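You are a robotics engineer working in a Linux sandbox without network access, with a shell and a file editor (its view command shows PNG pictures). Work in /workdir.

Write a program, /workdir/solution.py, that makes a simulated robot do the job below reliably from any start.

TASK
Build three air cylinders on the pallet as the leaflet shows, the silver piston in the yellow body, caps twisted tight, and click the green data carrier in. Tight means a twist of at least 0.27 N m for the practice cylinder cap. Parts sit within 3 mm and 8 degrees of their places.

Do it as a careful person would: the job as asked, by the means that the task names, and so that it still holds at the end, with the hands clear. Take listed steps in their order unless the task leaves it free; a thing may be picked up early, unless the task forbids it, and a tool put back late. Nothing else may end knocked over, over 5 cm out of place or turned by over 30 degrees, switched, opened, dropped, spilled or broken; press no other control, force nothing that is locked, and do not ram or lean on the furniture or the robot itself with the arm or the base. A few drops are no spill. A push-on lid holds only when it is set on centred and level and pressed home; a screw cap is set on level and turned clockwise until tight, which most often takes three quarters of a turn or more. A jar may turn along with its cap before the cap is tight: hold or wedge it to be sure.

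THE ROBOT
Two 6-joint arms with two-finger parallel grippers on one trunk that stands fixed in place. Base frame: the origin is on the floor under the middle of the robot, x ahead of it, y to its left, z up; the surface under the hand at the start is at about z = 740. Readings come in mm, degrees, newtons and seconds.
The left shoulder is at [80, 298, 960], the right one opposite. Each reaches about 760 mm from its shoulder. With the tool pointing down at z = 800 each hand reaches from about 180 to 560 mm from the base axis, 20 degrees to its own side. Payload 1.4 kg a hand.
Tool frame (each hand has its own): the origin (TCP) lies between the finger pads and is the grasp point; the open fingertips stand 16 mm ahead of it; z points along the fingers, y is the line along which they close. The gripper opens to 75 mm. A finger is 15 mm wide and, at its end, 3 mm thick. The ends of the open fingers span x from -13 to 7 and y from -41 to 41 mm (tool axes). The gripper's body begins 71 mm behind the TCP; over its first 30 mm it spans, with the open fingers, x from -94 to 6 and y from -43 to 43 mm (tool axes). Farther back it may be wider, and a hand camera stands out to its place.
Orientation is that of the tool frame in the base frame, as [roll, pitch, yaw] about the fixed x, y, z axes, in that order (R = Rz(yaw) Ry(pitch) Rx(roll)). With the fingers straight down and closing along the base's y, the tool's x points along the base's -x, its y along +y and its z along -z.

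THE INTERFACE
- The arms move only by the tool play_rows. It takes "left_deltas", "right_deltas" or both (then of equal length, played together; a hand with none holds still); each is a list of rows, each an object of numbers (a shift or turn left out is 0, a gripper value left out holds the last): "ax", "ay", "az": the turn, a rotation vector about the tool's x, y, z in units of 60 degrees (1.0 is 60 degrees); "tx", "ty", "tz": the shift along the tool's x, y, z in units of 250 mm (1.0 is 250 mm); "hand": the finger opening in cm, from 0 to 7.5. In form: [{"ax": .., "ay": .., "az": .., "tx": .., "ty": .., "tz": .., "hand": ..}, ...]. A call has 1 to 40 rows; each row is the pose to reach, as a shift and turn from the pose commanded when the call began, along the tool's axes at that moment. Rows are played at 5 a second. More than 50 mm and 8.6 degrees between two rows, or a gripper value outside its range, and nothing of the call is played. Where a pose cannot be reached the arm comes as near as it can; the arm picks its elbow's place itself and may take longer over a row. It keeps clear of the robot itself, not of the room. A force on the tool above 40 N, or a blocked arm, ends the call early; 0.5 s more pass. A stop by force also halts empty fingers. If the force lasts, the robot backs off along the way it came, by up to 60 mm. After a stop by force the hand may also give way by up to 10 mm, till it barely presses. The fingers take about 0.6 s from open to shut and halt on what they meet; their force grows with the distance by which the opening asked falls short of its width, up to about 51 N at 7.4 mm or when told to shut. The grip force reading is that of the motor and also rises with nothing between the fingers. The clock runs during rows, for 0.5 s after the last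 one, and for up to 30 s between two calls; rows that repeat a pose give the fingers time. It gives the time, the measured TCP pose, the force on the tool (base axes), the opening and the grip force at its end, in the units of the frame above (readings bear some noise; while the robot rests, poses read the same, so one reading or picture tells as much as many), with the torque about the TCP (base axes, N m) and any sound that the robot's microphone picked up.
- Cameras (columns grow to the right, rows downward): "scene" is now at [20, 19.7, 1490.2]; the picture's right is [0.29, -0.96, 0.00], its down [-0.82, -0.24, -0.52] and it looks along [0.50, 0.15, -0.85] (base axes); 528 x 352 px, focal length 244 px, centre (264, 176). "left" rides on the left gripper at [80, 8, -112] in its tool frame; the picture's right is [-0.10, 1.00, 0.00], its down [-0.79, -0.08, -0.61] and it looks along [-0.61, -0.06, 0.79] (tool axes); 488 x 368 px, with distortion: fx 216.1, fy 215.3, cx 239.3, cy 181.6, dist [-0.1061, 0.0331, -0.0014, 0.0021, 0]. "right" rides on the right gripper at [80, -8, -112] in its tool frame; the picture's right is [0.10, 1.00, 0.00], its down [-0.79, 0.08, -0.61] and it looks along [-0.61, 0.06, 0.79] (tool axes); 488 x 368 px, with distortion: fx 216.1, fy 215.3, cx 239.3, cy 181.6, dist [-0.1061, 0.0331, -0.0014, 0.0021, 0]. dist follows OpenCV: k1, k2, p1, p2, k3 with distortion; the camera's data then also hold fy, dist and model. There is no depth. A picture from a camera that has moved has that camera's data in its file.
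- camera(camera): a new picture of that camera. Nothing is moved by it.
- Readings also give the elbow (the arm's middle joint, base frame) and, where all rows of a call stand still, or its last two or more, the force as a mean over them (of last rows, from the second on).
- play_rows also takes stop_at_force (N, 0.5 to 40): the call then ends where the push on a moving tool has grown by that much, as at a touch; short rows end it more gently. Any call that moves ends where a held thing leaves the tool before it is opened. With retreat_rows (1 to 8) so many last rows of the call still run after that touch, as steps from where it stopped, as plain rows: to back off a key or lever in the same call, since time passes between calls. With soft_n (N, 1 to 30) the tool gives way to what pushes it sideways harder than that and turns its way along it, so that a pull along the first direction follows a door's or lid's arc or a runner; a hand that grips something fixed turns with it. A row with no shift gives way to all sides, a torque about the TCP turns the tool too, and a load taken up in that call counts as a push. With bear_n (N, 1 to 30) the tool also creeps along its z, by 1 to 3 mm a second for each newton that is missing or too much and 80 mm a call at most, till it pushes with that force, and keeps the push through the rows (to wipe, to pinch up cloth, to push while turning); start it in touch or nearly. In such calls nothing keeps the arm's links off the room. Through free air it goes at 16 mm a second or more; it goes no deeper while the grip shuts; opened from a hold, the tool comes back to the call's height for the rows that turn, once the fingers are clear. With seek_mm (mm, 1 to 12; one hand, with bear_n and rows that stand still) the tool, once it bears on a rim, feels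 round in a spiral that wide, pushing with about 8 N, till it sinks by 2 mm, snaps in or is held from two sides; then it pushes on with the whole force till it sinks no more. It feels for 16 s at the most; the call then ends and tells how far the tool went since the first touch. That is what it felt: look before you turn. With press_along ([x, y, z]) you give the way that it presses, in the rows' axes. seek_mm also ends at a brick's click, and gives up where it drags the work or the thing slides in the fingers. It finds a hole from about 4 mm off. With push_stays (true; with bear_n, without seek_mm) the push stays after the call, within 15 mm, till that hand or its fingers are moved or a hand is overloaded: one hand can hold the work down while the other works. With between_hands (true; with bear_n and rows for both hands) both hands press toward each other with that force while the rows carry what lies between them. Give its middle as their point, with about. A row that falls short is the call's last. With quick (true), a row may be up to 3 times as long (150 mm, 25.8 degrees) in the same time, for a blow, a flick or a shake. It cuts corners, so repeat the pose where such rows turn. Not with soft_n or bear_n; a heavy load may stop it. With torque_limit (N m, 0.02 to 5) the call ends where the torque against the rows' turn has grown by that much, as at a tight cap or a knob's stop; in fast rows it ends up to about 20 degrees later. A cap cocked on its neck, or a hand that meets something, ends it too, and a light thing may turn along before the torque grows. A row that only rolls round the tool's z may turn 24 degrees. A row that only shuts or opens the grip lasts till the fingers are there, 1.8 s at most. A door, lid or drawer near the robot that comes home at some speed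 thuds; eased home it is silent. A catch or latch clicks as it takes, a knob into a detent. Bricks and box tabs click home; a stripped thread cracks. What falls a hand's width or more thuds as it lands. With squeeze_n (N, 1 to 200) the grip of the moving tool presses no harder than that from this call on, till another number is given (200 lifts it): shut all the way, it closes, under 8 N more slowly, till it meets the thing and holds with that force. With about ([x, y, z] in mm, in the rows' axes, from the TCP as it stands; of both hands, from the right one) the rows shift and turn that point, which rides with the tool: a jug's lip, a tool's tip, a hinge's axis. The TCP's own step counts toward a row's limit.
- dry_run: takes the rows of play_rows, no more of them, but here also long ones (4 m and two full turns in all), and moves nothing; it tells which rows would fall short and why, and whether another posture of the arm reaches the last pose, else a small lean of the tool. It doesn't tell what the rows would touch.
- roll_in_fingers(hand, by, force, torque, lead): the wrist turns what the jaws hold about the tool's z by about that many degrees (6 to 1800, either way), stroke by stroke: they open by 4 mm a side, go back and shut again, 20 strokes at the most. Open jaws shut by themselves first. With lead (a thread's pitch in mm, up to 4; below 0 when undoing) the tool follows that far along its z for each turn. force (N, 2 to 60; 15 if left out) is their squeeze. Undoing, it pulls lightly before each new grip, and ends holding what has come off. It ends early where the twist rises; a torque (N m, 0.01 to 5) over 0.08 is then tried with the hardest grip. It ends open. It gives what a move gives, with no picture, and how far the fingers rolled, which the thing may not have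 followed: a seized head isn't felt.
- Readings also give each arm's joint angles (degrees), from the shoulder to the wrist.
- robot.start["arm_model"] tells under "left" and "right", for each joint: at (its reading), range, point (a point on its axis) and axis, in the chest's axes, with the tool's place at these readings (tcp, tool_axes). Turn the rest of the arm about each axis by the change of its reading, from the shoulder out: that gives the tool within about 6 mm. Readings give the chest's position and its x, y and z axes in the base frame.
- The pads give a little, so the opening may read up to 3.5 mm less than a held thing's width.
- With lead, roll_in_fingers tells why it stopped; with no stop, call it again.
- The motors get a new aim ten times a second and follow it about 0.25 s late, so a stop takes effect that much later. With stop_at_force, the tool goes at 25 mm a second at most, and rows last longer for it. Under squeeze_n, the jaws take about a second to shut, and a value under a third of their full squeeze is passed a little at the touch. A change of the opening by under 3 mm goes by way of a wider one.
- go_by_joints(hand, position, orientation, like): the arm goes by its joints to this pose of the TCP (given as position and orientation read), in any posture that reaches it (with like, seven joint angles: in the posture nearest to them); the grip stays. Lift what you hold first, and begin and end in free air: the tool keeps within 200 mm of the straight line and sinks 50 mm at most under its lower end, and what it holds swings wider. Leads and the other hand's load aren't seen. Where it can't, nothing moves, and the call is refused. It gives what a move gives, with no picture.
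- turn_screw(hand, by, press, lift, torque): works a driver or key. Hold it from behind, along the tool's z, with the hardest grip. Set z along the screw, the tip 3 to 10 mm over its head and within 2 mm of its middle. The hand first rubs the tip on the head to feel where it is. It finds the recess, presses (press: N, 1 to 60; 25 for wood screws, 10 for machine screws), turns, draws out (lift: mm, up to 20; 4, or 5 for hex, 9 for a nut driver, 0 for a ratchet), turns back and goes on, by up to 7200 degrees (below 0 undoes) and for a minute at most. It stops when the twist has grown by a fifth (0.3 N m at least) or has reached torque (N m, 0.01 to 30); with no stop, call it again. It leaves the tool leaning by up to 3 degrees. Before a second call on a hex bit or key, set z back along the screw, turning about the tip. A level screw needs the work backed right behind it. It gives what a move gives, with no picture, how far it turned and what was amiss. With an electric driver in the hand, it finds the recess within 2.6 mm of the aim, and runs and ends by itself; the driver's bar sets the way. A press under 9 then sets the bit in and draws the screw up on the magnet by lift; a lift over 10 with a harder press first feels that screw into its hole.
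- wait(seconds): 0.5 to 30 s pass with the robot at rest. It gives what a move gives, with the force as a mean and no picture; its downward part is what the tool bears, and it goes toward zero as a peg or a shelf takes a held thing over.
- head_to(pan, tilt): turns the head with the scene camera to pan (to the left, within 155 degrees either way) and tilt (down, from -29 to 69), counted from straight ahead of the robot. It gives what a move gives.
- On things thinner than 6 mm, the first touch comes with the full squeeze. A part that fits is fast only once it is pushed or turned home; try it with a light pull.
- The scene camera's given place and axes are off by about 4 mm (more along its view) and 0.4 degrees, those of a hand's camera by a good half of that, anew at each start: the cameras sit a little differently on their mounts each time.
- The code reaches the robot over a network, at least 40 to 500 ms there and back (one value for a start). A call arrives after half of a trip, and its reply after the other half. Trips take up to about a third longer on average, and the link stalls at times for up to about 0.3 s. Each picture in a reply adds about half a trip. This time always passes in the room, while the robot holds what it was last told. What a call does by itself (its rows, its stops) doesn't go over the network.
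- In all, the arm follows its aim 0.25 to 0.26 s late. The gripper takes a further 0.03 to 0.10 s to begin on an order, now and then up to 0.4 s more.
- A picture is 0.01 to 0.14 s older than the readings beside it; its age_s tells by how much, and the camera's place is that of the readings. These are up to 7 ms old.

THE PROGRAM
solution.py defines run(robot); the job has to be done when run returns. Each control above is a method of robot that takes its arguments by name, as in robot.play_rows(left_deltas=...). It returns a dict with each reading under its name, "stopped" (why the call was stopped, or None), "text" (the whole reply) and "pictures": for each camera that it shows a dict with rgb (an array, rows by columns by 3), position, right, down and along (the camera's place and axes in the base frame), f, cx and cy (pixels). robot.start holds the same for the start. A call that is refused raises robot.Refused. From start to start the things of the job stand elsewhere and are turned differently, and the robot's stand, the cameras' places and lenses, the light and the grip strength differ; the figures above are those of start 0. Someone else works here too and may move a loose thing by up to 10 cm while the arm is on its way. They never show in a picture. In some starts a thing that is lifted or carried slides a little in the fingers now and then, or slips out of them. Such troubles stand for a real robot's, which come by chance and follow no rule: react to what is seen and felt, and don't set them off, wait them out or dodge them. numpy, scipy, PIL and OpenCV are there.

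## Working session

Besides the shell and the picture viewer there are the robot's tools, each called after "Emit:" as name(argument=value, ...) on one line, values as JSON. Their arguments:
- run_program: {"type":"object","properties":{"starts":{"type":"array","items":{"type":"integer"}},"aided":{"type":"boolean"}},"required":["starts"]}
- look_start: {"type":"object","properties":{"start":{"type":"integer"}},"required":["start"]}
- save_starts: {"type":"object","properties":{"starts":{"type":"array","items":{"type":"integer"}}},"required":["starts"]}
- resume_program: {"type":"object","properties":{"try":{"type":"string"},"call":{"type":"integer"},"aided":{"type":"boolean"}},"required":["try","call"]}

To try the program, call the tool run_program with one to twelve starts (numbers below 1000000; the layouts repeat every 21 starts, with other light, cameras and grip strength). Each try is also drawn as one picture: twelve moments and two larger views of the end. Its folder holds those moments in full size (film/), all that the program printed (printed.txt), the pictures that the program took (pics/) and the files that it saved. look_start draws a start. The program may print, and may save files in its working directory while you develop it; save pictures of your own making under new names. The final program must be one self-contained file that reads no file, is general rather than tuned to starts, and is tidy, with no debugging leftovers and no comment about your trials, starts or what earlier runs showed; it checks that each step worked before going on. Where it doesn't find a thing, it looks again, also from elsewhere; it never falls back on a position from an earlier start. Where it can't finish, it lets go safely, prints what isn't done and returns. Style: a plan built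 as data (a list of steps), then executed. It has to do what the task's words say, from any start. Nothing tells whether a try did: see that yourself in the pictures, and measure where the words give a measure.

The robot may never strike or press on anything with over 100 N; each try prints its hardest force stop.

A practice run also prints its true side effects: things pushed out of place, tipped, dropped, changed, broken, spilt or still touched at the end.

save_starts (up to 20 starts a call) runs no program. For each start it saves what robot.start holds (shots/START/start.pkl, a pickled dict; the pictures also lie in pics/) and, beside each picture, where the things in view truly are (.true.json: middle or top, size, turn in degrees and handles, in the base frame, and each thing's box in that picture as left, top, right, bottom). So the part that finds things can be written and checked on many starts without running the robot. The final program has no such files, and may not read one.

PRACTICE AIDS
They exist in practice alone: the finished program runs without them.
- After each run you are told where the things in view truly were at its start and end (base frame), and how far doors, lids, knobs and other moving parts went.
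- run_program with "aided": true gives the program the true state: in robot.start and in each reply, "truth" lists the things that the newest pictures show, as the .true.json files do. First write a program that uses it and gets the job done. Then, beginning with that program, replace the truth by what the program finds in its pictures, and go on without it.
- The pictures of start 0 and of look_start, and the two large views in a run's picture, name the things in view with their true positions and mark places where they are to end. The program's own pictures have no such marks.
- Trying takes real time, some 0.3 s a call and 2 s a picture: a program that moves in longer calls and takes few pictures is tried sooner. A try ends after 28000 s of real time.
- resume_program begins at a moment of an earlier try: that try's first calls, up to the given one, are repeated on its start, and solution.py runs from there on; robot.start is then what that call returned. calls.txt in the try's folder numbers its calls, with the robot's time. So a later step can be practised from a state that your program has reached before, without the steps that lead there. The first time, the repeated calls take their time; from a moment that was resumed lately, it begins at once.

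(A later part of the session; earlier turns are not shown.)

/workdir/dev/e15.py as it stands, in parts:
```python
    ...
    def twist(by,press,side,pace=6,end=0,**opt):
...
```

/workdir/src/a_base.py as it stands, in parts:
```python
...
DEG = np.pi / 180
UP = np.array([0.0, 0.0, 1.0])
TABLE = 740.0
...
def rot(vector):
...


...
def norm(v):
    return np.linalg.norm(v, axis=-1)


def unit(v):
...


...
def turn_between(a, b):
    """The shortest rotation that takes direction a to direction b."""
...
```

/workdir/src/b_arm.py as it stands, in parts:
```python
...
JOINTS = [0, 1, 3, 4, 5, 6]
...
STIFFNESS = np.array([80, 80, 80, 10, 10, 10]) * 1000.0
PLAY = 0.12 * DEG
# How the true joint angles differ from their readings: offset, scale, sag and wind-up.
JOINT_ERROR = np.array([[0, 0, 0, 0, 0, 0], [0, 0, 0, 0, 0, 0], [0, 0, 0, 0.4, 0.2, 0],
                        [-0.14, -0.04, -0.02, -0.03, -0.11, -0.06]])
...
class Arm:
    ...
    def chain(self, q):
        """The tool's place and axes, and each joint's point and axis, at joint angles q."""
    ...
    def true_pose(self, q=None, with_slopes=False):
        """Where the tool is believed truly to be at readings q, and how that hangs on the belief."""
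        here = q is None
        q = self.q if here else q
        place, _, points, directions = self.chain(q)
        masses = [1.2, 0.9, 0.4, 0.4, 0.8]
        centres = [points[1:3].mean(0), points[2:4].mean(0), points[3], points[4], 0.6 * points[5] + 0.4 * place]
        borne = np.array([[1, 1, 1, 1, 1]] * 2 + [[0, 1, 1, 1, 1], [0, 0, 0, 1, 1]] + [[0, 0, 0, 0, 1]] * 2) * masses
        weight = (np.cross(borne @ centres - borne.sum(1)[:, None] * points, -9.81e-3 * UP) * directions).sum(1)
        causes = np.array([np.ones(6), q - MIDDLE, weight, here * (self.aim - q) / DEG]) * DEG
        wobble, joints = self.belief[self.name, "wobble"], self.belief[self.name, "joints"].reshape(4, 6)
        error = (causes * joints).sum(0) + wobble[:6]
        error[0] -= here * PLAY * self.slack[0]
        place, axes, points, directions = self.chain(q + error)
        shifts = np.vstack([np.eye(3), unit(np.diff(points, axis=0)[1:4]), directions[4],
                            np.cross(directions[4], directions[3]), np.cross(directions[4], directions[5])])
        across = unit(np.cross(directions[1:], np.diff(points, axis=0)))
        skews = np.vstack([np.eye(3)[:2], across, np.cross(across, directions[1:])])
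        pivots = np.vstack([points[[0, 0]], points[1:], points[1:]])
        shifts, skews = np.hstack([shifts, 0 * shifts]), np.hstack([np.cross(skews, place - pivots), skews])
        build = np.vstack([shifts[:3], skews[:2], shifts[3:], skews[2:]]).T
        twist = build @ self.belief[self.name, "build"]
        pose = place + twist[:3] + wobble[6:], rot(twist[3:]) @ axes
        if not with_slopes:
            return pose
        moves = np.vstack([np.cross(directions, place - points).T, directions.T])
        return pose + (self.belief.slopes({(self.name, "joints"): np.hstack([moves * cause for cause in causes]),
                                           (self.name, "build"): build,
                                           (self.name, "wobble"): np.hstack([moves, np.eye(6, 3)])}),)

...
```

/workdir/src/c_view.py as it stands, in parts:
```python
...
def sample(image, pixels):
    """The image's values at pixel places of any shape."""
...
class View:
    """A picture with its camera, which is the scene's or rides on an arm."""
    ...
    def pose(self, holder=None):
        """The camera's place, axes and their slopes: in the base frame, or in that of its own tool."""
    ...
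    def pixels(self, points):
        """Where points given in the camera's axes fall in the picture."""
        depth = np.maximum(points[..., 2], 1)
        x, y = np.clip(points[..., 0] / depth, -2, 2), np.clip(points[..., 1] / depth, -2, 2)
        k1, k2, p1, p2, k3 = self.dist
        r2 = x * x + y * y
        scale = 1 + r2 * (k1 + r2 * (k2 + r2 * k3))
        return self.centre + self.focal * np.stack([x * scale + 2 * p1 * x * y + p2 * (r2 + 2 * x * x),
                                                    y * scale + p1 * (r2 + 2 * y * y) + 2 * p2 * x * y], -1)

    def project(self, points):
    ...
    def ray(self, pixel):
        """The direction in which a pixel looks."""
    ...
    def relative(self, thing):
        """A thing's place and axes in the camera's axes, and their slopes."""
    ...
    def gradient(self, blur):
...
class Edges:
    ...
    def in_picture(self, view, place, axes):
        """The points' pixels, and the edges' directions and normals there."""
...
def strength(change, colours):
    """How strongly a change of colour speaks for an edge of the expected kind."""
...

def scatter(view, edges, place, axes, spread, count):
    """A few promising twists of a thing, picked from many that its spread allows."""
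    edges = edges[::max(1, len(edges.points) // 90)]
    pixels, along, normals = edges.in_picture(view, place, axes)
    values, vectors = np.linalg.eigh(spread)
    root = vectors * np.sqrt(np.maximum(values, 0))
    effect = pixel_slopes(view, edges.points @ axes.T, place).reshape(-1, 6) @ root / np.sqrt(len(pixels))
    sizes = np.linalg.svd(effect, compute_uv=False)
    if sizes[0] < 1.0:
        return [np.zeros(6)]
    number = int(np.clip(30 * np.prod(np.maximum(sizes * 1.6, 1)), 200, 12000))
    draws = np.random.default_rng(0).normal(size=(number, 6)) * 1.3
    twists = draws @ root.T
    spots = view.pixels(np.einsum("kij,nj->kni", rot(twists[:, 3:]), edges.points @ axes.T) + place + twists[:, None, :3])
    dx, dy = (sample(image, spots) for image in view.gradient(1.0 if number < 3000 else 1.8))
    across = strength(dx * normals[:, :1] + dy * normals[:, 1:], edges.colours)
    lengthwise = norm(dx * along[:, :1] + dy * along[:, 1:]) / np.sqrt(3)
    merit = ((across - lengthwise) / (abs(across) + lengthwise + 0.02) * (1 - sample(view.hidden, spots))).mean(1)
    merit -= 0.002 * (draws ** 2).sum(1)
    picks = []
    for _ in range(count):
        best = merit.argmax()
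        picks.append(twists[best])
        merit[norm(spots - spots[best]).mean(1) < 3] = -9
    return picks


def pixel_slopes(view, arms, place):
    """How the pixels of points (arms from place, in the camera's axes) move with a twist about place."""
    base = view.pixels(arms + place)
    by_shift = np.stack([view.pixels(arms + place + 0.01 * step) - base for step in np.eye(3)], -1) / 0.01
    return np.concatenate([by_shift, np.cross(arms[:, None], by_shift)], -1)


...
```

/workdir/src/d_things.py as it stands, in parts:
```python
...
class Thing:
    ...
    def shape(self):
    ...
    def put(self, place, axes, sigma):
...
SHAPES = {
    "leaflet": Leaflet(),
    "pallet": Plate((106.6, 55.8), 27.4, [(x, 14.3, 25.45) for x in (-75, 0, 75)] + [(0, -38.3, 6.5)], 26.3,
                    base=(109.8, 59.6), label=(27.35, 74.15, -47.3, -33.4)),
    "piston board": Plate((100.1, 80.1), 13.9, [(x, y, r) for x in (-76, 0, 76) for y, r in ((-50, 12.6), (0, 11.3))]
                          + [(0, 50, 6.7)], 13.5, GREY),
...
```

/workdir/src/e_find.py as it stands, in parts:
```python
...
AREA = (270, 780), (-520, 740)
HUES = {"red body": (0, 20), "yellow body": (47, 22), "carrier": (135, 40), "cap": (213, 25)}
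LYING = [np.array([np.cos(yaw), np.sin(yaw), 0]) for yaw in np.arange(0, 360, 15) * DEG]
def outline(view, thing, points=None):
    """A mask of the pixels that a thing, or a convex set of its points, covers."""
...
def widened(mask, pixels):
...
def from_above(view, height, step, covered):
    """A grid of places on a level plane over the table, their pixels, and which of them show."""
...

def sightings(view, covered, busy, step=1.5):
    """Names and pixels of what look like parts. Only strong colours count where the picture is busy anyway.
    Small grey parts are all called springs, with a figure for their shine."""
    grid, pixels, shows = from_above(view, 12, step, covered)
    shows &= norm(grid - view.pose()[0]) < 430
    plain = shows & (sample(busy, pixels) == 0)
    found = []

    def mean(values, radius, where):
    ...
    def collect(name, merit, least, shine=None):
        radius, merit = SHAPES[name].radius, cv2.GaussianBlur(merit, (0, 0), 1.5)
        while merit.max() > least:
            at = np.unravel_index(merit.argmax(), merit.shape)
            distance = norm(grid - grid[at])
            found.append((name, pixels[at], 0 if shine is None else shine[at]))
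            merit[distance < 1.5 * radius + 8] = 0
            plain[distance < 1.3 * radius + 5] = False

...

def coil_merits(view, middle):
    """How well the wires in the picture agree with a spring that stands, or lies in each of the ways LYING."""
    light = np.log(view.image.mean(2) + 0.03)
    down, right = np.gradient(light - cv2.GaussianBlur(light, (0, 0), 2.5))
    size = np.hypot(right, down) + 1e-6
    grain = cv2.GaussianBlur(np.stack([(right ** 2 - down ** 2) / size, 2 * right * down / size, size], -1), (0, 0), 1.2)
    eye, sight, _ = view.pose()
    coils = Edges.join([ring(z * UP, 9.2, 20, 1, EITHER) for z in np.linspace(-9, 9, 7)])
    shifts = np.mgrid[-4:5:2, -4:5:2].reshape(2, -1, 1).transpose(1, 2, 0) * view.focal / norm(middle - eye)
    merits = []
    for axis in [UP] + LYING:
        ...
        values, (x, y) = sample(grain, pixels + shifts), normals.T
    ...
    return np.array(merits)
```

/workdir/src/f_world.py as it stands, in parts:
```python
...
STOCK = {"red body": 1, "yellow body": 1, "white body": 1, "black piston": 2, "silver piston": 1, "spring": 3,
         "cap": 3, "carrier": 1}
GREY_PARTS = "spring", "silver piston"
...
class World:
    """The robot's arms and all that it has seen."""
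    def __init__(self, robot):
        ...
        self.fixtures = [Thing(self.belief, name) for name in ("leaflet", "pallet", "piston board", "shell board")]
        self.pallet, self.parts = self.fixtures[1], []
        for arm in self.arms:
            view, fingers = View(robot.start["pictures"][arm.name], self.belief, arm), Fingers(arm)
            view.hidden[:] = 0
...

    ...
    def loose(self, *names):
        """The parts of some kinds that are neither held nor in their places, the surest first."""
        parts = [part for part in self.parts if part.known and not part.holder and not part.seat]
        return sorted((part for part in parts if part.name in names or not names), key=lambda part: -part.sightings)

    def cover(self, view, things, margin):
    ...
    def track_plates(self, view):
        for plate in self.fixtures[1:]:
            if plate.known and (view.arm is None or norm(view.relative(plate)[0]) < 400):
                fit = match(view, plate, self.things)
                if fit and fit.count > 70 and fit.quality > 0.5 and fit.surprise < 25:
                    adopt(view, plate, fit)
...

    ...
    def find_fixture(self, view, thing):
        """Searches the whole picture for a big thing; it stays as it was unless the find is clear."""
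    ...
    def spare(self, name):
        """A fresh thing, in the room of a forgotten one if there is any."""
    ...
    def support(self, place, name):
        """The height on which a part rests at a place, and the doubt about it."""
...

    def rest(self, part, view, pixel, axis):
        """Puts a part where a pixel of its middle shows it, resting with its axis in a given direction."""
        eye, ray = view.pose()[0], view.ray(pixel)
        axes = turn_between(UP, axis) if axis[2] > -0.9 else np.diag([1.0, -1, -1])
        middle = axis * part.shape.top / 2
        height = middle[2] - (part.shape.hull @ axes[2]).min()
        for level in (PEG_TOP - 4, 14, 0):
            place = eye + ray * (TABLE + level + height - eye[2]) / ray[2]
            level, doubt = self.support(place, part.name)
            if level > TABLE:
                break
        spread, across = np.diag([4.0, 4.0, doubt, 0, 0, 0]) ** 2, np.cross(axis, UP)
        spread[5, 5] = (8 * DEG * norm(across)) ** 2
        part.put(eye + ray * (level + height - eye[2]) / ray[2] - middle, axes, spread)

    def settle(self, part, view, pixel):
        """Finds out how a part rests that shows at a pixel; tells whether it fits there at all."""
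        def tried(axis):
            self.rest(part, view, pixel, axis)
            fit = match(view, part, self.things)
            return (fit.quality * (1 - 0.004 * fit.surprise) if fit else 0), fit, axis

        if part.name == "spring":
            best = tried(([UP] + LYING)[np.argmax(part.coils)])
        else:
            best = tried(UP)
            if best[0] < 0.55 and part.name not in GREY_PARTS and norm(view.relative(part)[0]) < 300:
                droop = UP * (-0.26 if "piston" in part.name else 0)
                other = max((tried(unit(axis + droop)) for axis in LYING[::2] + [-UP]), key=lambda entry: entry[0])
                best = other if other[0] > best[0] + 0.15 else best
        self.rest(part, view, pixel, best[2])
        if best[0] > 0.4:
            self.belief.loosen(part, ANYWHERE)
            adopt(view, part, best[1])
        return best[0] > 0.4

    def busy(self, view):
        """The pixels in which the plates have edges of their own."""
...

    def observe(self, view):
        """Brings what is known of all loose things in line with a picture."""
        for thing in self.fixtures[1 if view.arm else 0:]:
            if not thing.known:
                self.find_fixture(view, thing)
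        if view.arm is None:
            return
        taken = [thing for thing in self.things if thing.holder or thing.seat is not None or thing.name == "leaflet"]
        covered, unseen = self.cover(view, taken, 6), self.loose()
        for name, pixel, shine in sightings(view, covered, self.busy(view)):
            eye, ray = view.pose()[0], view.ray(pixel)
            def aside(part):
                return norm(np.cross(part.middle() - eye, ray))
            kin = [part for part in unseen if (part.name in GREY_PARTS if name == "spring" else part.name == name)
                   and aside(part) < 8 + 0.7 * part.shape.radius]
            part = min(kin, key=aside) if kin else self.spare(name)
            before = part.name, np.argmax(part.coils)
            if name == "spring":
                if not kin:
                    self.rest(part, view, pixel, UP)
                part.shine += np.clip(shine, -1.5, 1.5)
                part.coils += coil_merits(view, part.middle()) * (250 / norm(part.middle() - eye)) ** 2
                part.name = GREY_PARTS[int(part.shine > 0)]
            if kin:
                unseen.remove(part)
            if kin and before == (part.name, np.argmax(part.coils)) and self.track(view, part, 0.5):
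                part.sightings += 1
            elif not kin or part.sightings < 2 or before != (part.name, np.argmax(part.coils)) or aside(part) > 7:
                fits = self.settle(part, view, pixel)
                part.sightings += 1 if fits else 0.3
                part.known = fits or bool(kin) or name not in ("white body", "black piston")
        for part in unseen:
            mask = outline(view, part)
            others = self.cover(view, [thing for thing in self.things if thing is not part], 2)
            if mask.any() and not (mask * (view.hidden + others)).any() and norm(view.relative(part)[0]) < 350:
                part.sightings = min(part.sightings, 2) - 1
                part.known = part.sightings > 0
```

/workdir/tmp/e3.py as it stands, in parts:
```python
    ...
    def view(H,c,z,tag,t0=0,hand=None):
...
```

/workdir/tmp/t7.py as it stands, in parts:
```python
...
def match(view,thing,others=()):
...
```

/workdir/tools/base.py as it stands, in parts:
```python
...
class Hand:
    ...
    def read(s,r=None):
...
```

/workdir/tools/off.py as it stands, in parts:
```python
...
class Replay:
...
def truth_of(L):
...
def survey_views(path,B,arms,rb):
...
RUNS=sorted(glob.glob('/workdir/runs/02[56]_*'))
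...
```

```bash
cd /workdir; python - <<'E'
import re
s=open('src/a_base.py').read()
s=s.replace("    return np.linalg.norm(v, axis=-1)\n","    return np.sqrt(np.einsum(\"...i,...i\", v, v))\n")
open('src/a_base.py','w').write(s)
s=open('src/c_view.py').read()
a=s.index('def scatter('); b=s.index('def pixel_slopes')
s=s[:a]+'''def scatter(view, edges, place, axes, spread, count):
    """A few promising twists of a thing, picked from many that its spread allows."""
    edges = edges[::max(1, len(edges.points) // 60)]
    pixels, along, normals = (v.astype(np.float32) for v in edges.in_picture(view, place, axes))
    values, vectors = np.linalg.eigh(spread)
    root, arms = vectors * np.sqrt(np.maximum(values, 0)), edges.points @ axes.T
    _, sizes, ways = np.linalg.svd(pixel_slopes(view, arms, place).reshape(-1, 6) @ root / np.sqrt(len(pixels)), False)
    if sizes[0] < 0.8:
        return [np.zeros(6)]
    random, colours = np.random.default_rng(0), edges.colours.astype(np.float32)

    def best_of(draws, blur, count):
        twists = draws @ ways @ root.T
        spots = view.pixels(np.float32(arms @ rot(twists[:, 3:]).transpose(0, 2, 1) + place + twists[:, None, :3]))
        dx, dy = (sample(image, spots) for image in view.gradient(blur))
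        across = strength(dx * normals[:, :1] + dy * normals[:, 1:], colours)
        lengthwise = norm(dx * along[:, :1] + dy * along[:, 1:]) / np.sqrt(3)
        merit = ((across - lengthwise) / (abs(across) + lengthwise + 0.02) * (1 - sample(view.hidden, spots))).mean(1)
        merit -= 0.002 * (draws ** 2).sum(1)
        picks = []
        for _ in range(count):
            picks.append(draws[merit.argmax()])
            merit[norm((draws - picks[-1]) * sizes) < 3.5] = -9
        return np.array(picks)

    number = int(np.clip(np.prod(np.maximum(sizes * 3.5, 1)), 150, 6000))
    picks = best_of(np.r_[[np.zeros(6)], random.uniform(-3.5, 3.5, (number, 6)) * np.clip(sizes / 1.5, 0, 1) ** 2],
                    1.8 if number > 1500 else 1.0, 3 * count)
    nearby = picks[:, None] + random.normal(size=(min(number // 8, 120), 6)) * np.minimum(1.5 / (sizes + 1e-9), 1)
    return best_of(np.r_[picks, nearby.reshape(-1, 6)], 1.0, count) @ ways @ root.T


'''+s[b:]
s=s.replace("""        k1, k2, p1, p2, k3 = self.dist
""","""        k1, k2, p1, p2, k3 = self.dist.tolist()
""")
s=s.replace("""        return self.centre + self.focal * np.stack([x * scale + 2 * p1 * x * y + p2 * (r2 + 2 * x * x),
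                                                    y * scale + p1 * (r2 + 2 * y * y) + 2 * p2 * x * y], -1)""","""        return self.centre + self.focal * np.stack([x * scale + 2 * p1 * x * y + p2 * (r2 + 2 * x * x),
                                                    y * scale + p1 * (r2 + 2 * y * y) + 2 * p2 * x * y], -1)""")
open('src/c_view.py','w').write(s)
s=open('src/f_world.py').read()
s=s.replace("if plate.known and (view.arm is None or norm(view.relative(plate)[0]) < 400):","if plate.known and (view.arm is None or norm(view.relative(plate)[0]) < 520):")
s=s.replace("if fit and fit.count > 70 and fit.quality > 0.5 and fit.surprise < 25:","if fit and fit.count > 40 and fit.quality > 0.5 + 10 / fit.count and fit.surprise < 30:")
open('src/f_world.py','w').write(s)
E
export OPENBLAS_NUM_THREADS=1; python tmp/t7.py 42 | cut -c1-170
```

```text
0
   find leaflet True
   find pallet True
   find piston board True
   find shell board False
   [('pal', array([-3.3,  0.8])), ('pis', array([-3.9,  1.3]))]
1
     pallet q0.92 n84 s3.6 [11.2 -1.1 26. ] [-2.6  2.5  1.7]
   find shell board True
   [('pal', array([-4.6, -1. ])), ('pis', array([-4.9, -0.5])), ('she', array([-7.3,  2.1]))]
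2
     pallet q0.95 n235 s3.4 [-3.1  0.4 -2.2] [-0.  -0.6 -0.6]
     shell board q0.89 n93 s0.5 [ 0.1 -0.5 -0.7] [-0.1  0.1 -0.2]
   [('pal', array([-6.6, -0.5])), ('pis', array([-6.7, -0. ])), ('she', array([-8.7,  2.2]))]
3
     pallet q0.91 n132 s2.7 [ 0.2 -2.4  2.3] [ 0.4 -0.2  0. ]
     piston board q0.78 n141 s3.3 [-1.1  0.7 -2.6] [-0.1 -0.5 -0.1]
     shell board q0.80 n149 s1.4 [-0.3  0.8 -0.8] [-0.1  0.1  0.1]
   [('pal', array([-5.7, -0.3])), ('pis', array([-5.6, -0.4])), ('she', array([-7.7,  2.1]))]
4
     pallet q0.91 n154 s0.5 [ 0.2 -0.3  0.6] [ 0.1 -0.1  0.1]
     piston board q0.60 n23 s0.9 [-0.6  0.   0. ] [-0.   0.1 -0.1]
     shell board q0.70 n90 s2.3 [-0.8  0.4  0.1] [ 0.  0. -0.]
   [('pal', array([-5.8, -0.3])), ('pis', array([-5.5, -0.6])), ('she', array([-7.9,  1.7]))]
5
     pallet q0.12 n100 s1.5 [1.9 5.9 3. ] [-0.9  0.2  0.1]
     piston board q0.11 n230 s1.5 [ 0.  -9.3  1.8] [ 0.9 -0.   0. ]
   [('pal', array([-5.8, -0.3])), ('pis', array([-5.5, -0.6])), ('she', array([-7.9,  1.7]))]
6
     pallet q0.14 n22 s1.3 [-1.5 -3.6 -4.7] [ 0.7 -0.2 -0.1]
     shell board q0.30 n29 s1.2 [-0.1 -6.6 -2.7] [ 0.9 -0.1 -0. ]
   [('pal', array([-5.8, -0.3])), ('pis', array([-5.5, -0.6])), ('she', array([-7.9,  1.7]))]
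7
     pallet q0.63 n70 s20.2 [-7.4  5.2 -1.8] [-0.4 -0.7 -0.1]
     shell board q0.38 n42 s2.2 [-0.7  6.2 -0.2] [-0.7 -0.2  0.2]
   [('pal', array([-5.8, -0.3])), ('pis', array([-5.5, -0.6])), ('she', array([-7.9,  1.7]))]
Wed Dec 23 13:12:53 2026    tmp/prof

         1459515 function calls (1459322 primitive calls) in 10.529 seconds

   Ordered by: cumulative time
   List reduced from 354 to 14 due to restriction <14>

   ncalls  tottime  percall  cumtime  percall filename:lineno(function)
        1    0.000    0.000   10.529   10.529 {built-in method builtins.exec}
        1    0.000    0.000   10.529   10.529 <string>:1(<module>)
        1    0.002    0.002   10.529   10.529 /workdir/tmp/t7.py:10(main)
        7    0.002    0.000    8.625    1.232 /workdir/src/f_world.py:66(find_fixture)
        7    0.708    0.101    5.477    0.782 /workdir/src/e_find.py:32(likely_poses)
        8    0.000    0.000    5.004    0.626 /workdir/src/f_world.py:49(track_plates)
       60    0.001    0.000    4.818    0.080 /workdir/tmp/t7.py:6(match)
       60    0.004    0.000    4.811    0.080 /workdir/src/d_things.py:232(match)
       60    0.035    0.001    2.278    0.038 /workdir/src/c_view.py:158(scatter)
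      118    0.808    0.007    2.189    0.019 /workdir/src/c_view.py:169(best_of)
```

```bash
cd /workdir; cat > tmp/t8.py <<'E'
exec(open('/workdir/tools/off.py').read())
path=[p for p in RUNS if p.endswith(sys.argv[1])][0]
rb=Replay(path); w=World(rb)
for i,v in enumerate(survey_views(path,w.belief,{a.name:a for a in w.arms},rb)):
    a=v.arm
    if a: print(i,(a.q/DEG).round(1),np.array(a.reply[a.name+'_joint angles'])[JOINTS],((a.aim-a.q)/DEG).round(1),a.reply['stopped'], (v.given[0]-a.chain(a.q)[0]-a.chain(a.q)[1]@a.mount[0]).round(1))
print(w.arms[0].limits/DEG)
E
python tmp/t8.py 42
```

```text
1 [-34.6  41.2  67.1  83.6  90.   -0.2] [-34.6  41.1  67.2  83.5  90.   -0.2] [-0.   0.9 -0.6  1.3 -1.   1. ] None [0.  0.1 1.7]
2 [-11.5  40.5  68.1  84.2  89.4   0.3] [-11.6  40.4  68.2  84.1  89.4   0.3] [-0.1 -1.8  0.2  0.8 -0.5  0.6] None [0.2 0.1 0.1]
3 [12.4 40.7 68.  83.2 89.8  0. ] [12.5 40.7 68.2 83.2 89.8  0. ] [-0.1  1.2 -1.4 -0.6  1.2 -0.9] None [-0.3  0.1 -0.1]
4 [35.5 39.9 66.9 84.  89.9  0.1] [35.5 39.9 66.9 83.9 89.9  0.1] [-0.3 -1.1 -0.3  0.9  1.2 -0.9] None [-0.4  0.2  0.2]
5 [22.7 64.3 19.  78.5 90.4 -0.1] [22.7 64.5 18.7 78.6 90.4 -0.1] [-0.1  3.5 -4.3  9.5  0.7 -0.7] None [ 1.2 -0.4 -0.2]
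6 [-0.8 64.1 21.9 74.3 90.2 -0.1] [-0.7 64.  22.1 74.1 90.2 -0.1] [ 0.4  4.1 -7.5 13.7 -1.   1. ] None [-1.  -0.5 -2.4]
7 [-2.5 66.2 25.  75.6 90.  -0.1] [-2.5 66.1 25.2 75.5 90.  -0.1] [0. 0. 0. 0. 0. 0.] stopped in row 2 (left hand): the force on the tool passed its limit at 40 N (the readings are from after the stop); the commanded pose is now the measured one [ 1.4 -8.2 -1.9]
8 [-47.   64.5  23.3  79.7  90.    0.3] [-47.   64.   24.2  79.2  89.9   0.3] [-0.3  3.8 -8.9  8.3  1.   0.5] None [0.9 0.2 0.4]
9 [36.2 39.9 69.1 83.8 88.3 -0.6] [36.2 39.8 69.2 83.7 88.4 -0.5] [-0.8  2.2 -2.6  1.1  0.7  1.4] None [ 0.9 -0.7  0.8]
10 [11.5 40.8 68.3 83.5 89.2 -0.7] [11.5 40.8 68.4 83.4 89.2 -0.7] [ 0.1  1.5 -2.  -0.8  1.8  1.7] None [ 0.1 -0.5  0.3]
11 [-12.3  40.5  67.1  84.3  90.1  -0.6] [-12.3  40.5  67.2  84.3  90.1  -0.6] [ 0.  -1.8 -1.   0.6  1.1  1.6] None [-0.6  0.1  0.5]
12 [-24.   64.3  21.2  81.4  90.1  -0.5] [-24.   64.5  20.9  81.6  90.1  -0.5] [-0.3  3.9 -7.2  6.6 -0.9  1.4] None [ 0.3  0.1 -2.5]
13 [ 0.9 65.5 26.3 83.  88.9  0. ] [ 0.9 65.5 26.2 83.  88.9  0.1] [ -0.6   3.  -12.4   5.    0.3   1.1] None [0.  0.  0.1]
14 [24.9 64.  27.4 82.2 88.8 -0.3] [25.  63.7 28.1 81.8 88.8 -0.2] [ -0.7   4.7 -13.6   5.8   2.4  -0.6] None [ 0.5 -0.5 -0.5]
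[[-148.  173.]
 [ -88.  118.]
 [   2.  175.]
 [ -88.   88.]
 [   2.  178.]
 [-118.  118.]]
```

```bash
cd /workdir; python - <<'E'
s=open('src/e_find.py').read()
s=s.replace("found.append((name, pixels[at], 0 if shine is None else shine[at]))","found.append((name, pixels[at], merit[at] / least, 0 if shine is None else shine[at]))")
open('src/e_find.py','w').write(s)
E
cat > tmp/t9.py <<'E'
exec(open('/workdir/tools/off.py').read())
import cv2
half=int(sys.argv[1]); out=[]
for path in RUNS[half::2]:
    rb=Replay(path); w=World(rb); T=truth_of(rb.L)
    for i,v in enumerate(survey_views(path,w.belief,{a.name:a for a in w.arms},rb)):
        if v.arm and '026_' in path and i not in(1,2,3,4,9,10,11): continue
        w.track_plates(v)
        for thing in w.fixtures[1 if v.arm else 0:]:
            if not thing.known: w.find_fixture(v,thing)
        if v.arm is None: continue
        snap=dict(path=path,i=i,mean=w.belief.mean.copy(),cov=w.belief.cov.copy(),q=v.arm.q,aim=v.arm.aim,slack=v.arm.slack,arm=v.arm.name,fix=[(f.known,f.axes) for f in w.fixtures],call=rb.i)
        out.append(snap)
    print(path[-2:],[(f.name[:3],(f.pose()[0]-[t for t in T if t['name']==f.name][0]['centre'])[:2].round(1) if f.known else None) for f in w.fixtures[1:]],flush=True)
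pickle.dump(out,open('tmp/snap%d.pkl'%half,'wb'))
E
export OPENBLAS_NUM_THREADS=1; (python tmp/t9.py 0 > tmp/o1.txt 2>&1 &  python tmp/t9.py 1 > tmp/o2.txt 2>&1; wait); sed 's/array//g' tmp/o1.txt tmp/o2.txt
```

```text
22 [('pal', ([5.1, 3.2])), ('pis', ([5. , 1.6])), ('she', ([4.1, 5.5]))]
25 [('pal', ([-0. , -0.7])), ('pis', ([-1. , -1.9])), ('she', ([-0.5,  1. ]))]
28 [('pal', ([-1.7, -3.3])), ('pis', ([-1.1, -4. ])), ('she', ([-1.2, -0.8]))]
42 [('pal', ([-7.3,  0.1])), ('pis', ([-7.4, -0.9])), ('she', ([-8.9,  2.1]))]
44 [('pal', ([ 2. , -2.2])), ('pis', ([ 1.3, -3.3])), ('she', ([ 1.8, -1.3]))]
46 [('pal', ([-5.1,  2.9])), ('pis', ([-3.8,  2.1])), ('she', ([-8.3,  5.1]))]
48 [('pal', ([ 0.5, -0. ])), ('pis', ([1.2, 1.1])), ('she', ([-4.2,  2.3]))]
50 [('pal', ([ 1.1, -4.3])), ('pis', ([ 0.4, -5.7])), ('she', ([ 0.4, -3.2]))]
52 [('pal', ([-2. , -1.1])), ('pis', ([-2.6, -2.3])), ('she', ([-2.1,  0.9]))]
23 [('pal', ([ 1.7, -3.3])), ('pis', ([ 2.5, -4.5])), ('she', ([ 0.3, -1.2]))]
27 [('pal', ([ 0.7, -3.8])), ('pis', ([-0.3, -4.4])), ('she', ([-0.7, -1.8]))]
36 [('pal', ([-5.5, -0.3])), ('pis', ([-6. , -1.4])), ('she', ([-6.7,  0.9]))]
43 [('pal', ([3.7, 2.1])), ('pis', ([2.1, 2.2])), ('she', ([2., 4.]))]
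45 [('pal', ([-4.7,  4.4])), ('pis', ([-3.9,  3.1])), ('she', ([-7. ,  6.3]))]
47 [('pal', ([-7.4, -4.3])), ('pis', ([-8.9, -5.4])), ('she', ([-6.4, -1.7]))]
49 [('pal', ([-3.1, -3.3])), ('pis', ([-2.4, -3.8])), ('she', ([-3.2, -0.7]))]
51 [('pal', ([8.1, 2.2])), ('pis', ([9.8, 1.6])), ('she', ([5.9, 4.3]))]
```

```bash
cd /workdir; cat >> tools/off.py <<'E'
def snaps(sel=None):
    S=sum((pickle.load(open('/workdir/tmp/snap%d.pkl'%h,'rb')) for h in (0,1)),[]); last=None
    for s in S:
        if sel and s['path'][-2:] not in sel: continue
        if s['path']!=last: last=s['path']; rb=Replay(last); w=World(rb); T=truth_of(rb.L); w.spare('spring')
        w.belief.mean,w.belief.cov=s['mean'].copy(),s['cov'].copy(); a=[a for a in w.arms if a.name==s['arm']][0]; a.q,a.aim,a.slack=s['q'],s['aim'],s['slack']
        w.parts=w.parts[:1]; w.parts[0].known=False; w.belief.place={k:v for k,v in w.belief.place.items() if v.stop<=len(s['mean'])}
        for f,(k,ax) in zip(w.fixtures,s['fix']): f.known,f.axes=k,ax
        off=np.mean([(f.pose()[0]-[t for t in T if t['name']==f.name][0]['centre'])*[1,1,0] for f in w.fixtures[1:] if f.known],axis=0)
        yield s,w,View(rb.L[s['call']][2]['pictures'][a.name],w.belief,a),[dict(t,centre=np.array(t['centre'])+off) for t in T]
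def crop(v,p,h=20,k=2):
    return cv2.resize(cv2.getRectSubPix(v.rgb,(2*h,2*h),(float(p[0]),float(p[1])))[::-1,::-1],None,fx=k,fy=k,interpolation=cv2.INTER_CUBIC)
def sheet(tiles,n=16,name='tmp/a.png'):
    out=[]
    for im,txt in tiles:
        im=im.copy(); cv2.putText(im,txt,(1,9),0,.33,(255,0,0),1); out.append(im)
    out+=[0*out[0]]*(-len(out)%n)
    cv2.imwrite(name,np.vstack([np.hstack(out[i:i+n]) for i in range(0,len(out),n)])[...,::-1])
E
cat > tmp/t10.py <<'E'
exec(open('/workdir/tools/off.py').read())
import collections
F=[];stat=collections.Counter(); M=[]
for s,w,v,T in snaps():
    cov=w.cover(v,[f for f in w.fixtures[:1] if f.known],6); eye=v.pose()[0]; got=[]
    P=[t for t in T if t['name'] in STOCK]
    for n,p,m,sh in sightings(v,cov,w.busy(v)):
        d=[norm(np.cross(t['centre']-eye,v.ray(p))) for t in P]; t=P[int(np.argmin(d))]
        ok=min(d)<8+.4*SHAPES[t['name']].radius and (t['name']==n or n=='spring' and t['name']=='silver piston') and id(t) not in got
        stat[n,ok]+=1
        if ok: got.append(id(t))
        else: F.append((n,m,crop(v,p),'%s%.1f %s.%d'%(n[0],m,s['path'][-2:],s['i'])))
    for t in P:
        p=v.project(t['centre'])
        if id(t) not in got and norm(t['centre']-eye)<400 and sample(widened(np.uint8(v.hidden),10).astype(np.float32),p[None])[0]==0:
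            stat[t['name'],'miss']+=1; M.append((crop(v,p),'%s %d %s.%d'%(t['name'][:2],norm(t['centre']-eye),s['path'][-2:],s['i'])))
for k in sorted(stat,key=str): print(k,stat[k])
F.sort(key=lambda f:(f[0],-f[1])); G=[f[2:] for f in F]
sheet(G[::max(1,len(G)//144+1)]+M[:48],18)
E
export OPENBLAS_NUM_THREADS=1; time python tmp/t10.py
```

```text
('black piston', False) 13
('black piston', True) 94
('cap', True) 135
('cap', np.False_) 1
('carrier', 'miss') 8
('carrier', True) 42
('red body', True) 39
('red body', np.False_) 10
('spring', 'miss') 4
('spring', True) 196
('spring', np.False_) 275
('white body', 'miss') 7
('white body', True) 37
('white body', np.False_) 35
('yellow body', True) 53
('yellow body', np.False_) 5
real	1m7.271s
user	1m6.631s
sys	0m1.790s
```

View /workdir/tmp/a.png

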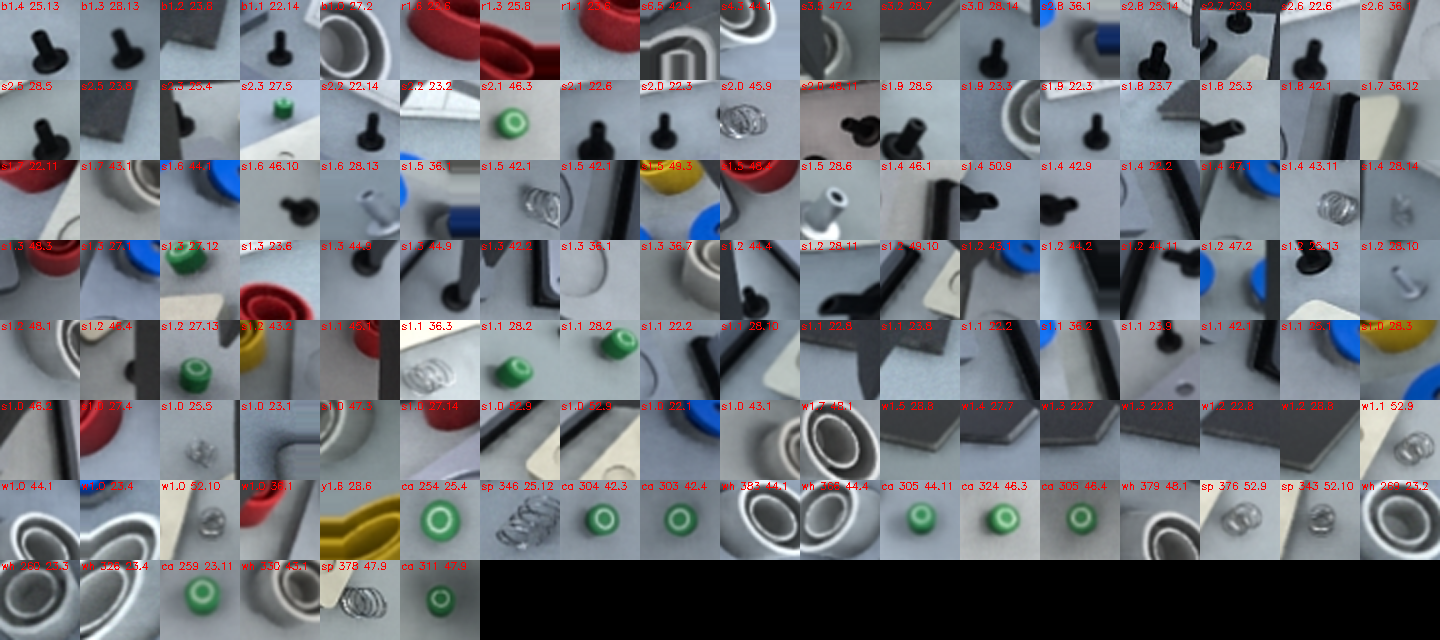

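```bash
cd /workdir; python - <<'E'
s=open('src/e_find.py').read()
a=s.index('def sightings('); b=s.index('def coil_merits')
s=s[:a]+'''class Spotter:
    """Looks for parts in those pixels of a picture that nothing else accounts for."""
    STEP = 1.5

    def __init__(self, view, covered, busy):
        self.grid, self.pixels, self.shows = from_above(view, 12, self.STEP, covered)
        self.shows &= norm(self.grid - view.pose()[0]) < 430
        self.hue, self.saturation, self.value = np.moveaxis(cv2.cvtColor(view.image, cv2.COLOR_RGB2HSV), -1, 0)
        light = np.log(view.image.mean(2) + 0.03)
        self.detail = sample(cv2.GaussianBlur(abs(light - cv2.GaussianBlur(light, (0, 0), 2)), (0, 0), 1), self.pixels)
        self.plain = self.shows & ~self.under(busy)
        self.pale = ~self.under(widened(np.uint8((self.saturation > 0.45) | (light < -1.1) | (view.hidden > 0)), 4))
        light, weight = sample(light, self.pixels), np.float32(self.plain)
        around = cv2.GaussianBlur(light * weight, (0, 0), 25) / (cv2.GaussianBlur(weight, (0, 0), 25) + 1e-4)
        self.light = light - (cv2.medianBlur(np.uint8(np.clip(np.where(self.plain, light, around) * 150 + 160, 0, 255)), 41) - 160.0) / 150

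    def under(self, mask):
        return sample(mask, self.pixels) > 0

    def account_for(self, mask):
        self.pale &= ~self.under(mask)
        self.plain &= ~self.under(mask)

    def mean(self, values, radius, where):
        disc = cv2.getStructuringElement(cv2.MORPH_ELLIPSE, (2 * int(radius / self.STEP) + 1,) * 2).astype(np.float32)
        total, count = (cv2.filter2D(np.float32(v), -1, disc / disc.sum()) for v in (values * where, where))
        return total / (count + 0.15) * (count > 0.5)

    def merit(self, name):
        """A map that passes 1 where such a part may be."""
        if name in HUES:
            middle, spread, least = HUES[name]
            coloured = (abs((self.hue - middle + 180) % 360 - 180) < spread) & (self.saturation > least) & (self.value > 0.2)
            return self.mean(self.under(np.uint8(coloured)), SHAPES[name].radius, self.shows) / 0.35
        if name == "black piston":
            return self.mean(np.maximum(-self.light, 0), 11, self.plain) / 0.55
        if name == "white body":
            return self.mean(np.minimum(self.detail, 0.07) * self.pale, 24, self.shows) / 0.028
        detail, where = np.minimum(self.detail, 0.09), self.plain & self.pale
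        return (self.mean(detail, 11, where) - 0.5 * self.mean(detail, 24, where)) / 0.016

    def spots(self, name):
        """The pixels at which such a part may be, with their merits and how shiny they are."""
        merit, where = cv2.GaussianBlur(self.merit(name), (0, 0), 1.5), self.plain & self.pale
        shine = self.mean(self.light, 11, where) / self.mean(self.detail, 11, where).clip(0.01) + 2.4
        while merit.max() > 1:
            at = np.unravel_index(merit.argmax(), merit.shape)
            yield self.pixels[at], merit[at], shine[at]
            merit[norm(self.grid - self.grid[at]) < 2 * SHAPES[name].radius + 8] = 0


'''+s[b:]
s=s.replace('HUES = {"red body": (0, 20), "yellow body": (47, 22), "carrier": (135, 40), "cap": (213, 25)}','# Hue, its spread and the least saturation of the coloured parts.\nHUES = {"red body": (0, 20, 0.42), "yellow body": (47, 22, 0.42), "carrier": (135, 40, 0.27), "cap": (213, 25, 0.42)}')
open('src/e_find.py','w').write(s)

s=open('src/f_world.py').read()
s=s.replace("and not part.holder and not part.seat]","and not part.holder and part.seat is None]")
a=s.index('    def rest('); b=s.index('    def busy(')
s=s[:a]+'''    def rest(self, part, view, pixel, axis):
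        """Puts a part where a pixel of its middle shows it, resting with its axis in a given direction."""
        eye, ray = view.pose()[0], view.ray(pixel)
        axes = turn_between(UP, axis) if axis[2] > -0.9 else np.diag([1.0, -1, -1])
        middle = axis * part.shape.top / 2
        height = middle[2] - (part.shape.hull @ axes[2]).min()

        def place_on(level):
            return eye + ray * (level + height - eye[2]) / ray[2]
        for guess in (22, 11, 0):
            level, doubt = self.support(place_on(TABLE + guess), part.name)
            if abs(level - TABLE - guess) < 7:
                break
        part.put(place_on(level) - middle, axes, [4, 4, doubt, 0, 0, 8 * DEG * norm(axis[:2])])

    def settle(self, part, view, pixel):
        """Finds out where and how a part rests that shows at a pixel; tells how well it fits."""
        def tried(axis):
            self.rest(part, view, pixel, axis)
            fit = match(view, part, others)
            if fit is None:
                return 0, pixel, axis
            place, axes, _ = view.relative(part)
            middle = place + fit.twist[:3] + rot(fit.twist[3:]) @ axes[:, 2] * part.shape.top / 2
            return fit.quality * (1 - 0.004 * fit.surprise), view.pixels(middle) if fit.quality > 0.45 else pixel, axis

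        others = [thing for thing in self.things if thing.sightings > 2 or thing.holder or thing in self.fixtures]
        best = tried(([UP] + LYING)[np.argmax(part.coils)] if part.name == "spring" else UP)
        if best[0] < 0.55 and part.name != "spring" and norm(view.relative(part)[0]) < 240:
            droop = UP * (-0.26 if "piston" in part.name else 0)
            other = max((tried(unit(axis + droop)) for axis in LYING[::2]), key=lambda entry: entry[0])
            best = other if other[0] > best[0] + 0.15 else best
        self.rest(part, view, *best[1:])
        return best[0]

'''+s[b:]
a=s.index('    def observe(')
s=s[:a]+'''    def observe(self, view):
        """Brings what is known of the loose things in line with a picture."""
        for thing in self.fixtures[1 if view.arm else 0:]:
            if not thing.known:
                self.find_fixture(view, thing)
        if view.arm is None:
            return
        taken = [thing for thing in self.things if thing.holder or thing.seat is not None or thing.name == "leaflet"]
        spotter, unseen, eye = Spotter(view, self.cover(view, taken, 5), self.busy(view)), self.loose(), view.pose()[0]
        for name in (*HUES, "black piston", "white body", "spring"):
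            family = GREY_PARTS if name == "spring" else (name,)
            for pixel, merit, shine in spotter.spots(name):
                part = self.spare(name)
                self.rest(part, view, pixel, UP)
                weight = (250 / norm(part.middle() - eye)) ** 2
                kin = min((other for other in unseen if other.name in family), default=None,
                          key=lambda other: norm(other.middle() - part.middle()))
                if kin and norm(kin.middle() - part.middle()) < 10 + 0.8 * part.shape.radius:
                    part.shine, part.coils, part.sightings = kin.shine, kin.coils, kin.sightings
                else:
                    kin = None
                if name == "spring":
                    part.shine += weight * np.clip(shine, -1.5, 1.5)
                    part.coils = part.coils + weight * coil_merits(view, part.middle())
                    part.name = GREY_PARTS[int(part.shine > 0)]
                quality = self.settle(part, view, pixel)
                self.log.append((name, pixel, merit, shine, quality, weight))
                part.known = quality > (0.5 if name == "white body" else 0.3 if name != "spring" else -1)
                if part.known:
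                    part.sightings += weight * min(merit - 0.7, 2) * (0.5 + quality)
                    spotter.account_for(widened(outline(view, part), 5))
                    if kin:
                        unseen.remove(kin)
                        kin.known = False
        for part in unseen:
            mask, weight = outline(view, part), (250 / norm(part.middle() - eye)) ** 2
            others = self.cover(view, taken + [thing for thing in self.loose() if thing.sightings > 2 * part.sightings], 0)
            if mask.any() and weight > 0.4 and (view.hidden + others)[mask > 0].mean() < 0.1:
                part.sightings = min(part.sightings, 2) - 1.5 * weight
                part.known = part.sightings > 0
'''
s=s.replace("        self.pallet, self.parts = self.fixtures[1], []\n","        self.pallet, self.parts = self.fixtures[1], []\n        self.log = []\n")
open('src/f_world.py','w').write(s)
s=open('src/b_arm.py').read()
s=s.replace("here * (self.aim - q) / DEG])","here * np.clip((self.aim - q) / DEG, -WIND_UP, WIND_UP)])")
s=s.replace("PLAY = 0.12 * DEG\n","PLAY = 0.12 * DEG\nWIND_UP = np.array([4, 12, 6, 4, 4, 6])\n")
open('src/b_arm.py','w').write(s)
E
cat > tmp/t10.py <<'E'
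exec(open('/workdir/tools/off.py').read())
import collections
F=[];stat=collections.Counter(); M=[]; R=[]
for s,w,v,T in snaps():
    if hash((s['path'][-2:],))is None or int(s['path'][-2:])%2!=int(sys.argv[1]): continue
    w.parts=[]; w.log=[]; w.find_fixture=lambda *a:None; w.observe(v); eye=v.pose()[0]; got=[]
    P=[t for t in T if t['name'] in STOCK]
    for n,p,m,sh,q,wt in w.log:
        d=[norm(np.cross(t['centre']-eye,v.ray(p))) for t in P]; t=P[int(np.argmin(d))]
        ok=min(d)<8+.5*SHAPES[t['name']].radius and (t['name']==n or n=='spring' and t['name']=='silver piston') and id(t) not in got
        if ok: got.append(id(t))
        R.append((n,t['name'] if ok else None,m,sh,q,wt,crop(v,p),'%s.%d'%(s['path'][-2:],s['i'])))
    for t in P:
        p=v.project(t['centre'])
        if id(t) not in got and norm(t['centre']-eye)<400 and sample(widened(np.uint8(v.hidden),10).astype(np.float32),p[None])[0]==0:
            M.append((crop(v,p),'%s %d %s.%d'%(t['name'][:2],norm(t['centre']-eye),s['path'][-2:],s['i'])))
pickle.dump((R,M),open('tmp/r%s.pkl'%sys.argv[1],'wb'))
E
cat > tmp/t11.py <<'E'
exec(open('/workdir/tools/off.py').read())
R=[];M=[]
for h in (0,1): r,m=pickle.load(open('tmp/r%d.pkl'%h,'rb')); R+=r; M+=m
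for key in sorted({(r[0],str(r[1])) for r in R}):
    a=np.array([r[2:5] for r in R if (r[0],str(r[1]))==key]); print(key,len(a),'merit',np.percentile(a[:,0],[0,5,50,95,100]).round(1),'q',np.percentile(a[:,2],[0,5,50,95,100]).round(2),'shine',np.percentile(a[:,1],[5,50,95]).round(1) if key[0]=='spring' else '')
F=[r for r in R if r[1] is None and r[4]>(0.5 if r[0] == "white body" else 0.3 if r[0] != "spring" else -1)]
F.sort(key=lambda r:(r[0],-r[2])); print(len(F),len(M))
sheet([(r[6],'%s%.1f q%d %s'%(r[0][0],r[2],r[4]*10,r[7])) for r in F[:108]]+M[:36],18)
E
export OPENBLAS_NUM_THREADS=1; time (python tmp/t10.py 0 & python tmp/t10.py 1; wait); python tmp/t11.py
```

```text
Traceback (most recent call last):
  File "/workdir/tmp/t10.py", line 4, in <module>
    for s,w,v,T in snaps():
                   ~~~~~^^
  File "<string>", line 56, in snaps
IndexError: list index out of range

real	1m49.421s
user	1m54.824s
sys	0m1.627s
Traceback (most recent call last):
  File "/workdir/tmp/t11.py", line 3, in <module>
    for h in (0,1): r,m=pickle.load(open('tmp/r%d.pkl'%h,'rb')); R+=r; M+=m
                                    ~~~~^^^^^^^^^^^^^^^^^^^^^^
FileNotFoundError: [Errno 2] No such file or directory: 'tmp/r0.pkl'
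```

View /workdir/tmp/a.png

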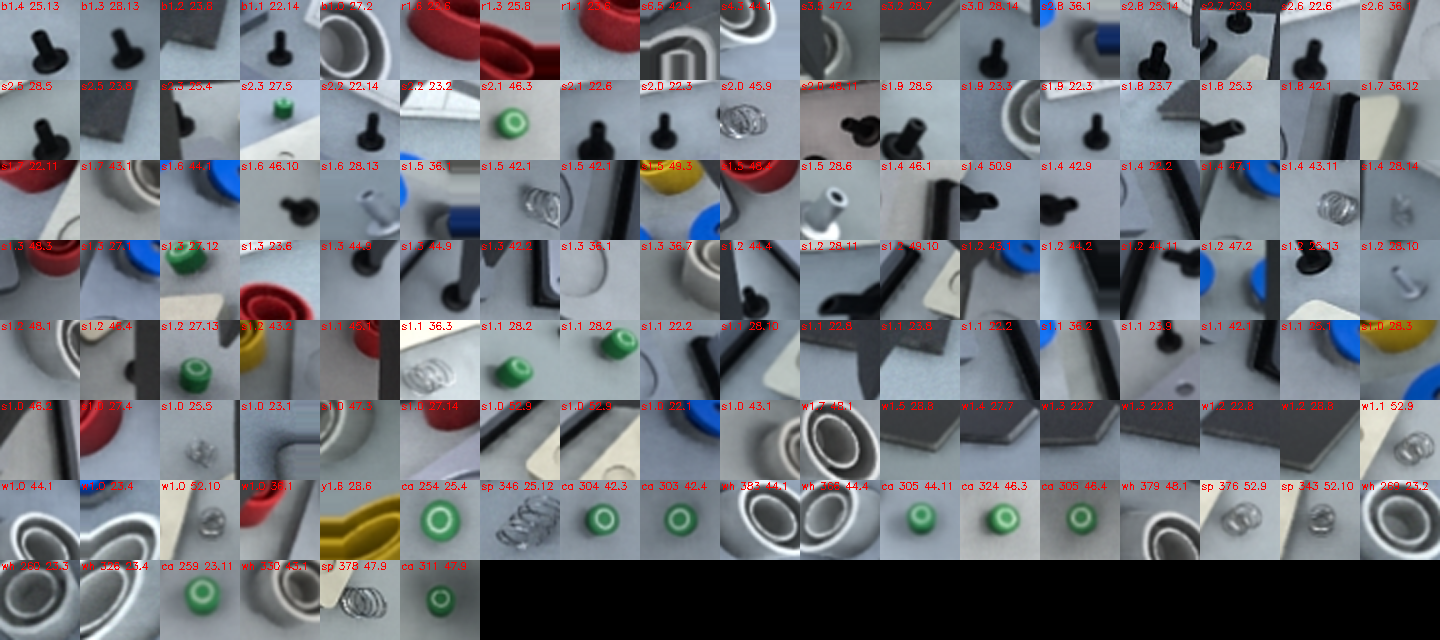

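```bash
cd /workdir; sed -i 's/        w.parts=w.parts\[:1\]; w.parts\[0\].known=False; w.belief.place/        w.parts=[]; w.belief.place/' tools/off.py; sed -i "s/^for s,w,v,T in snaps():/for s,w,v,T in snaps([p[-2:] for p in RUNS[int(sys.argv[1])::2]]):/; /if hash/d" tmp/t10.py
export OPENBLAS_NUM_THREADS=1; time (python tmp/t10.py 0 & python tmp/t10.py 1; wait); python tmp/t11.py
```

```text
('black piston', 'None') 12 merit [1.  1.  1.1 1.3 1.3] q [0.37 0.38 0.61 0.88 0.89] shine 
('black piston', 'black piston') 94 merit [1.2 1.8 2.3 2.6 2.7] q [0.67 0.72 0.85 0.91 0.92] shine 
('cap', 'None') 1 merit [1.2 1.2 1.2 1.2 1.2] q [0.84 0.84 0.84 0.84 0.84] shine 
('cap', 'cap') 134 merit [1.  1.4 2.4 2.4 2.5] q [0.63 0.79 0.89 0.93 0.94] shine 
('carrier', 'carrier') 52 merit [1.2 1.3 2.1 2.3 2.4] q [0.52 0.6  0.77 0.9  0.94] shine 
('red body', 'None') 2 merit [1.1 1.1 1.1 1.2 1.2] q [0.19 0.19 0.19 0.2  0.2 ] shine 
('red body', 'red body') 39 merit [1.2 2.  2.4 2.5 2.5] q [0.15 0.7  0.86 0.91 0.93] shine 
('spring', 'None') 189 merit [1.  1.  1.3 3.  3.8] q [0.   0.22 0.42 0.67 0.75] shine [-4.8 -0.2  3.3]
('spring', 'silver piston') 38 merit [1.5 1.8 2.8 3.3 3.5] q [0.32 0.54 0.68 0.76 0.8 ] shine [-1.7  1.4  2.5]
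('spring', 'spring') 158 merit [1.5 1.9 2.7 3.3 3.8] q [0.46 0.54 0.73 0.87 0.89] shine [-3.3 -1.2  0.4]
('white body', 'None') 381 merit [1.  1.  1.2 1.6 2.1] q [0.08 0.13 0.23 0.34 0.82] shine 
('white body', 'white body') 39 merit [1.  1.2 2.  2.1 2.1] q [0.62 0.76 0.85 0.93 0.95] shine 
('yellow body', 'yellow body') 53 merit [1.1 1.8 2.4 2.5 2.5] q [0.68 0.82 0.9  0.95 0.96] shine 
208 3
real	1m39.716s
user	3m9.074s
sys	0m1.150s
```

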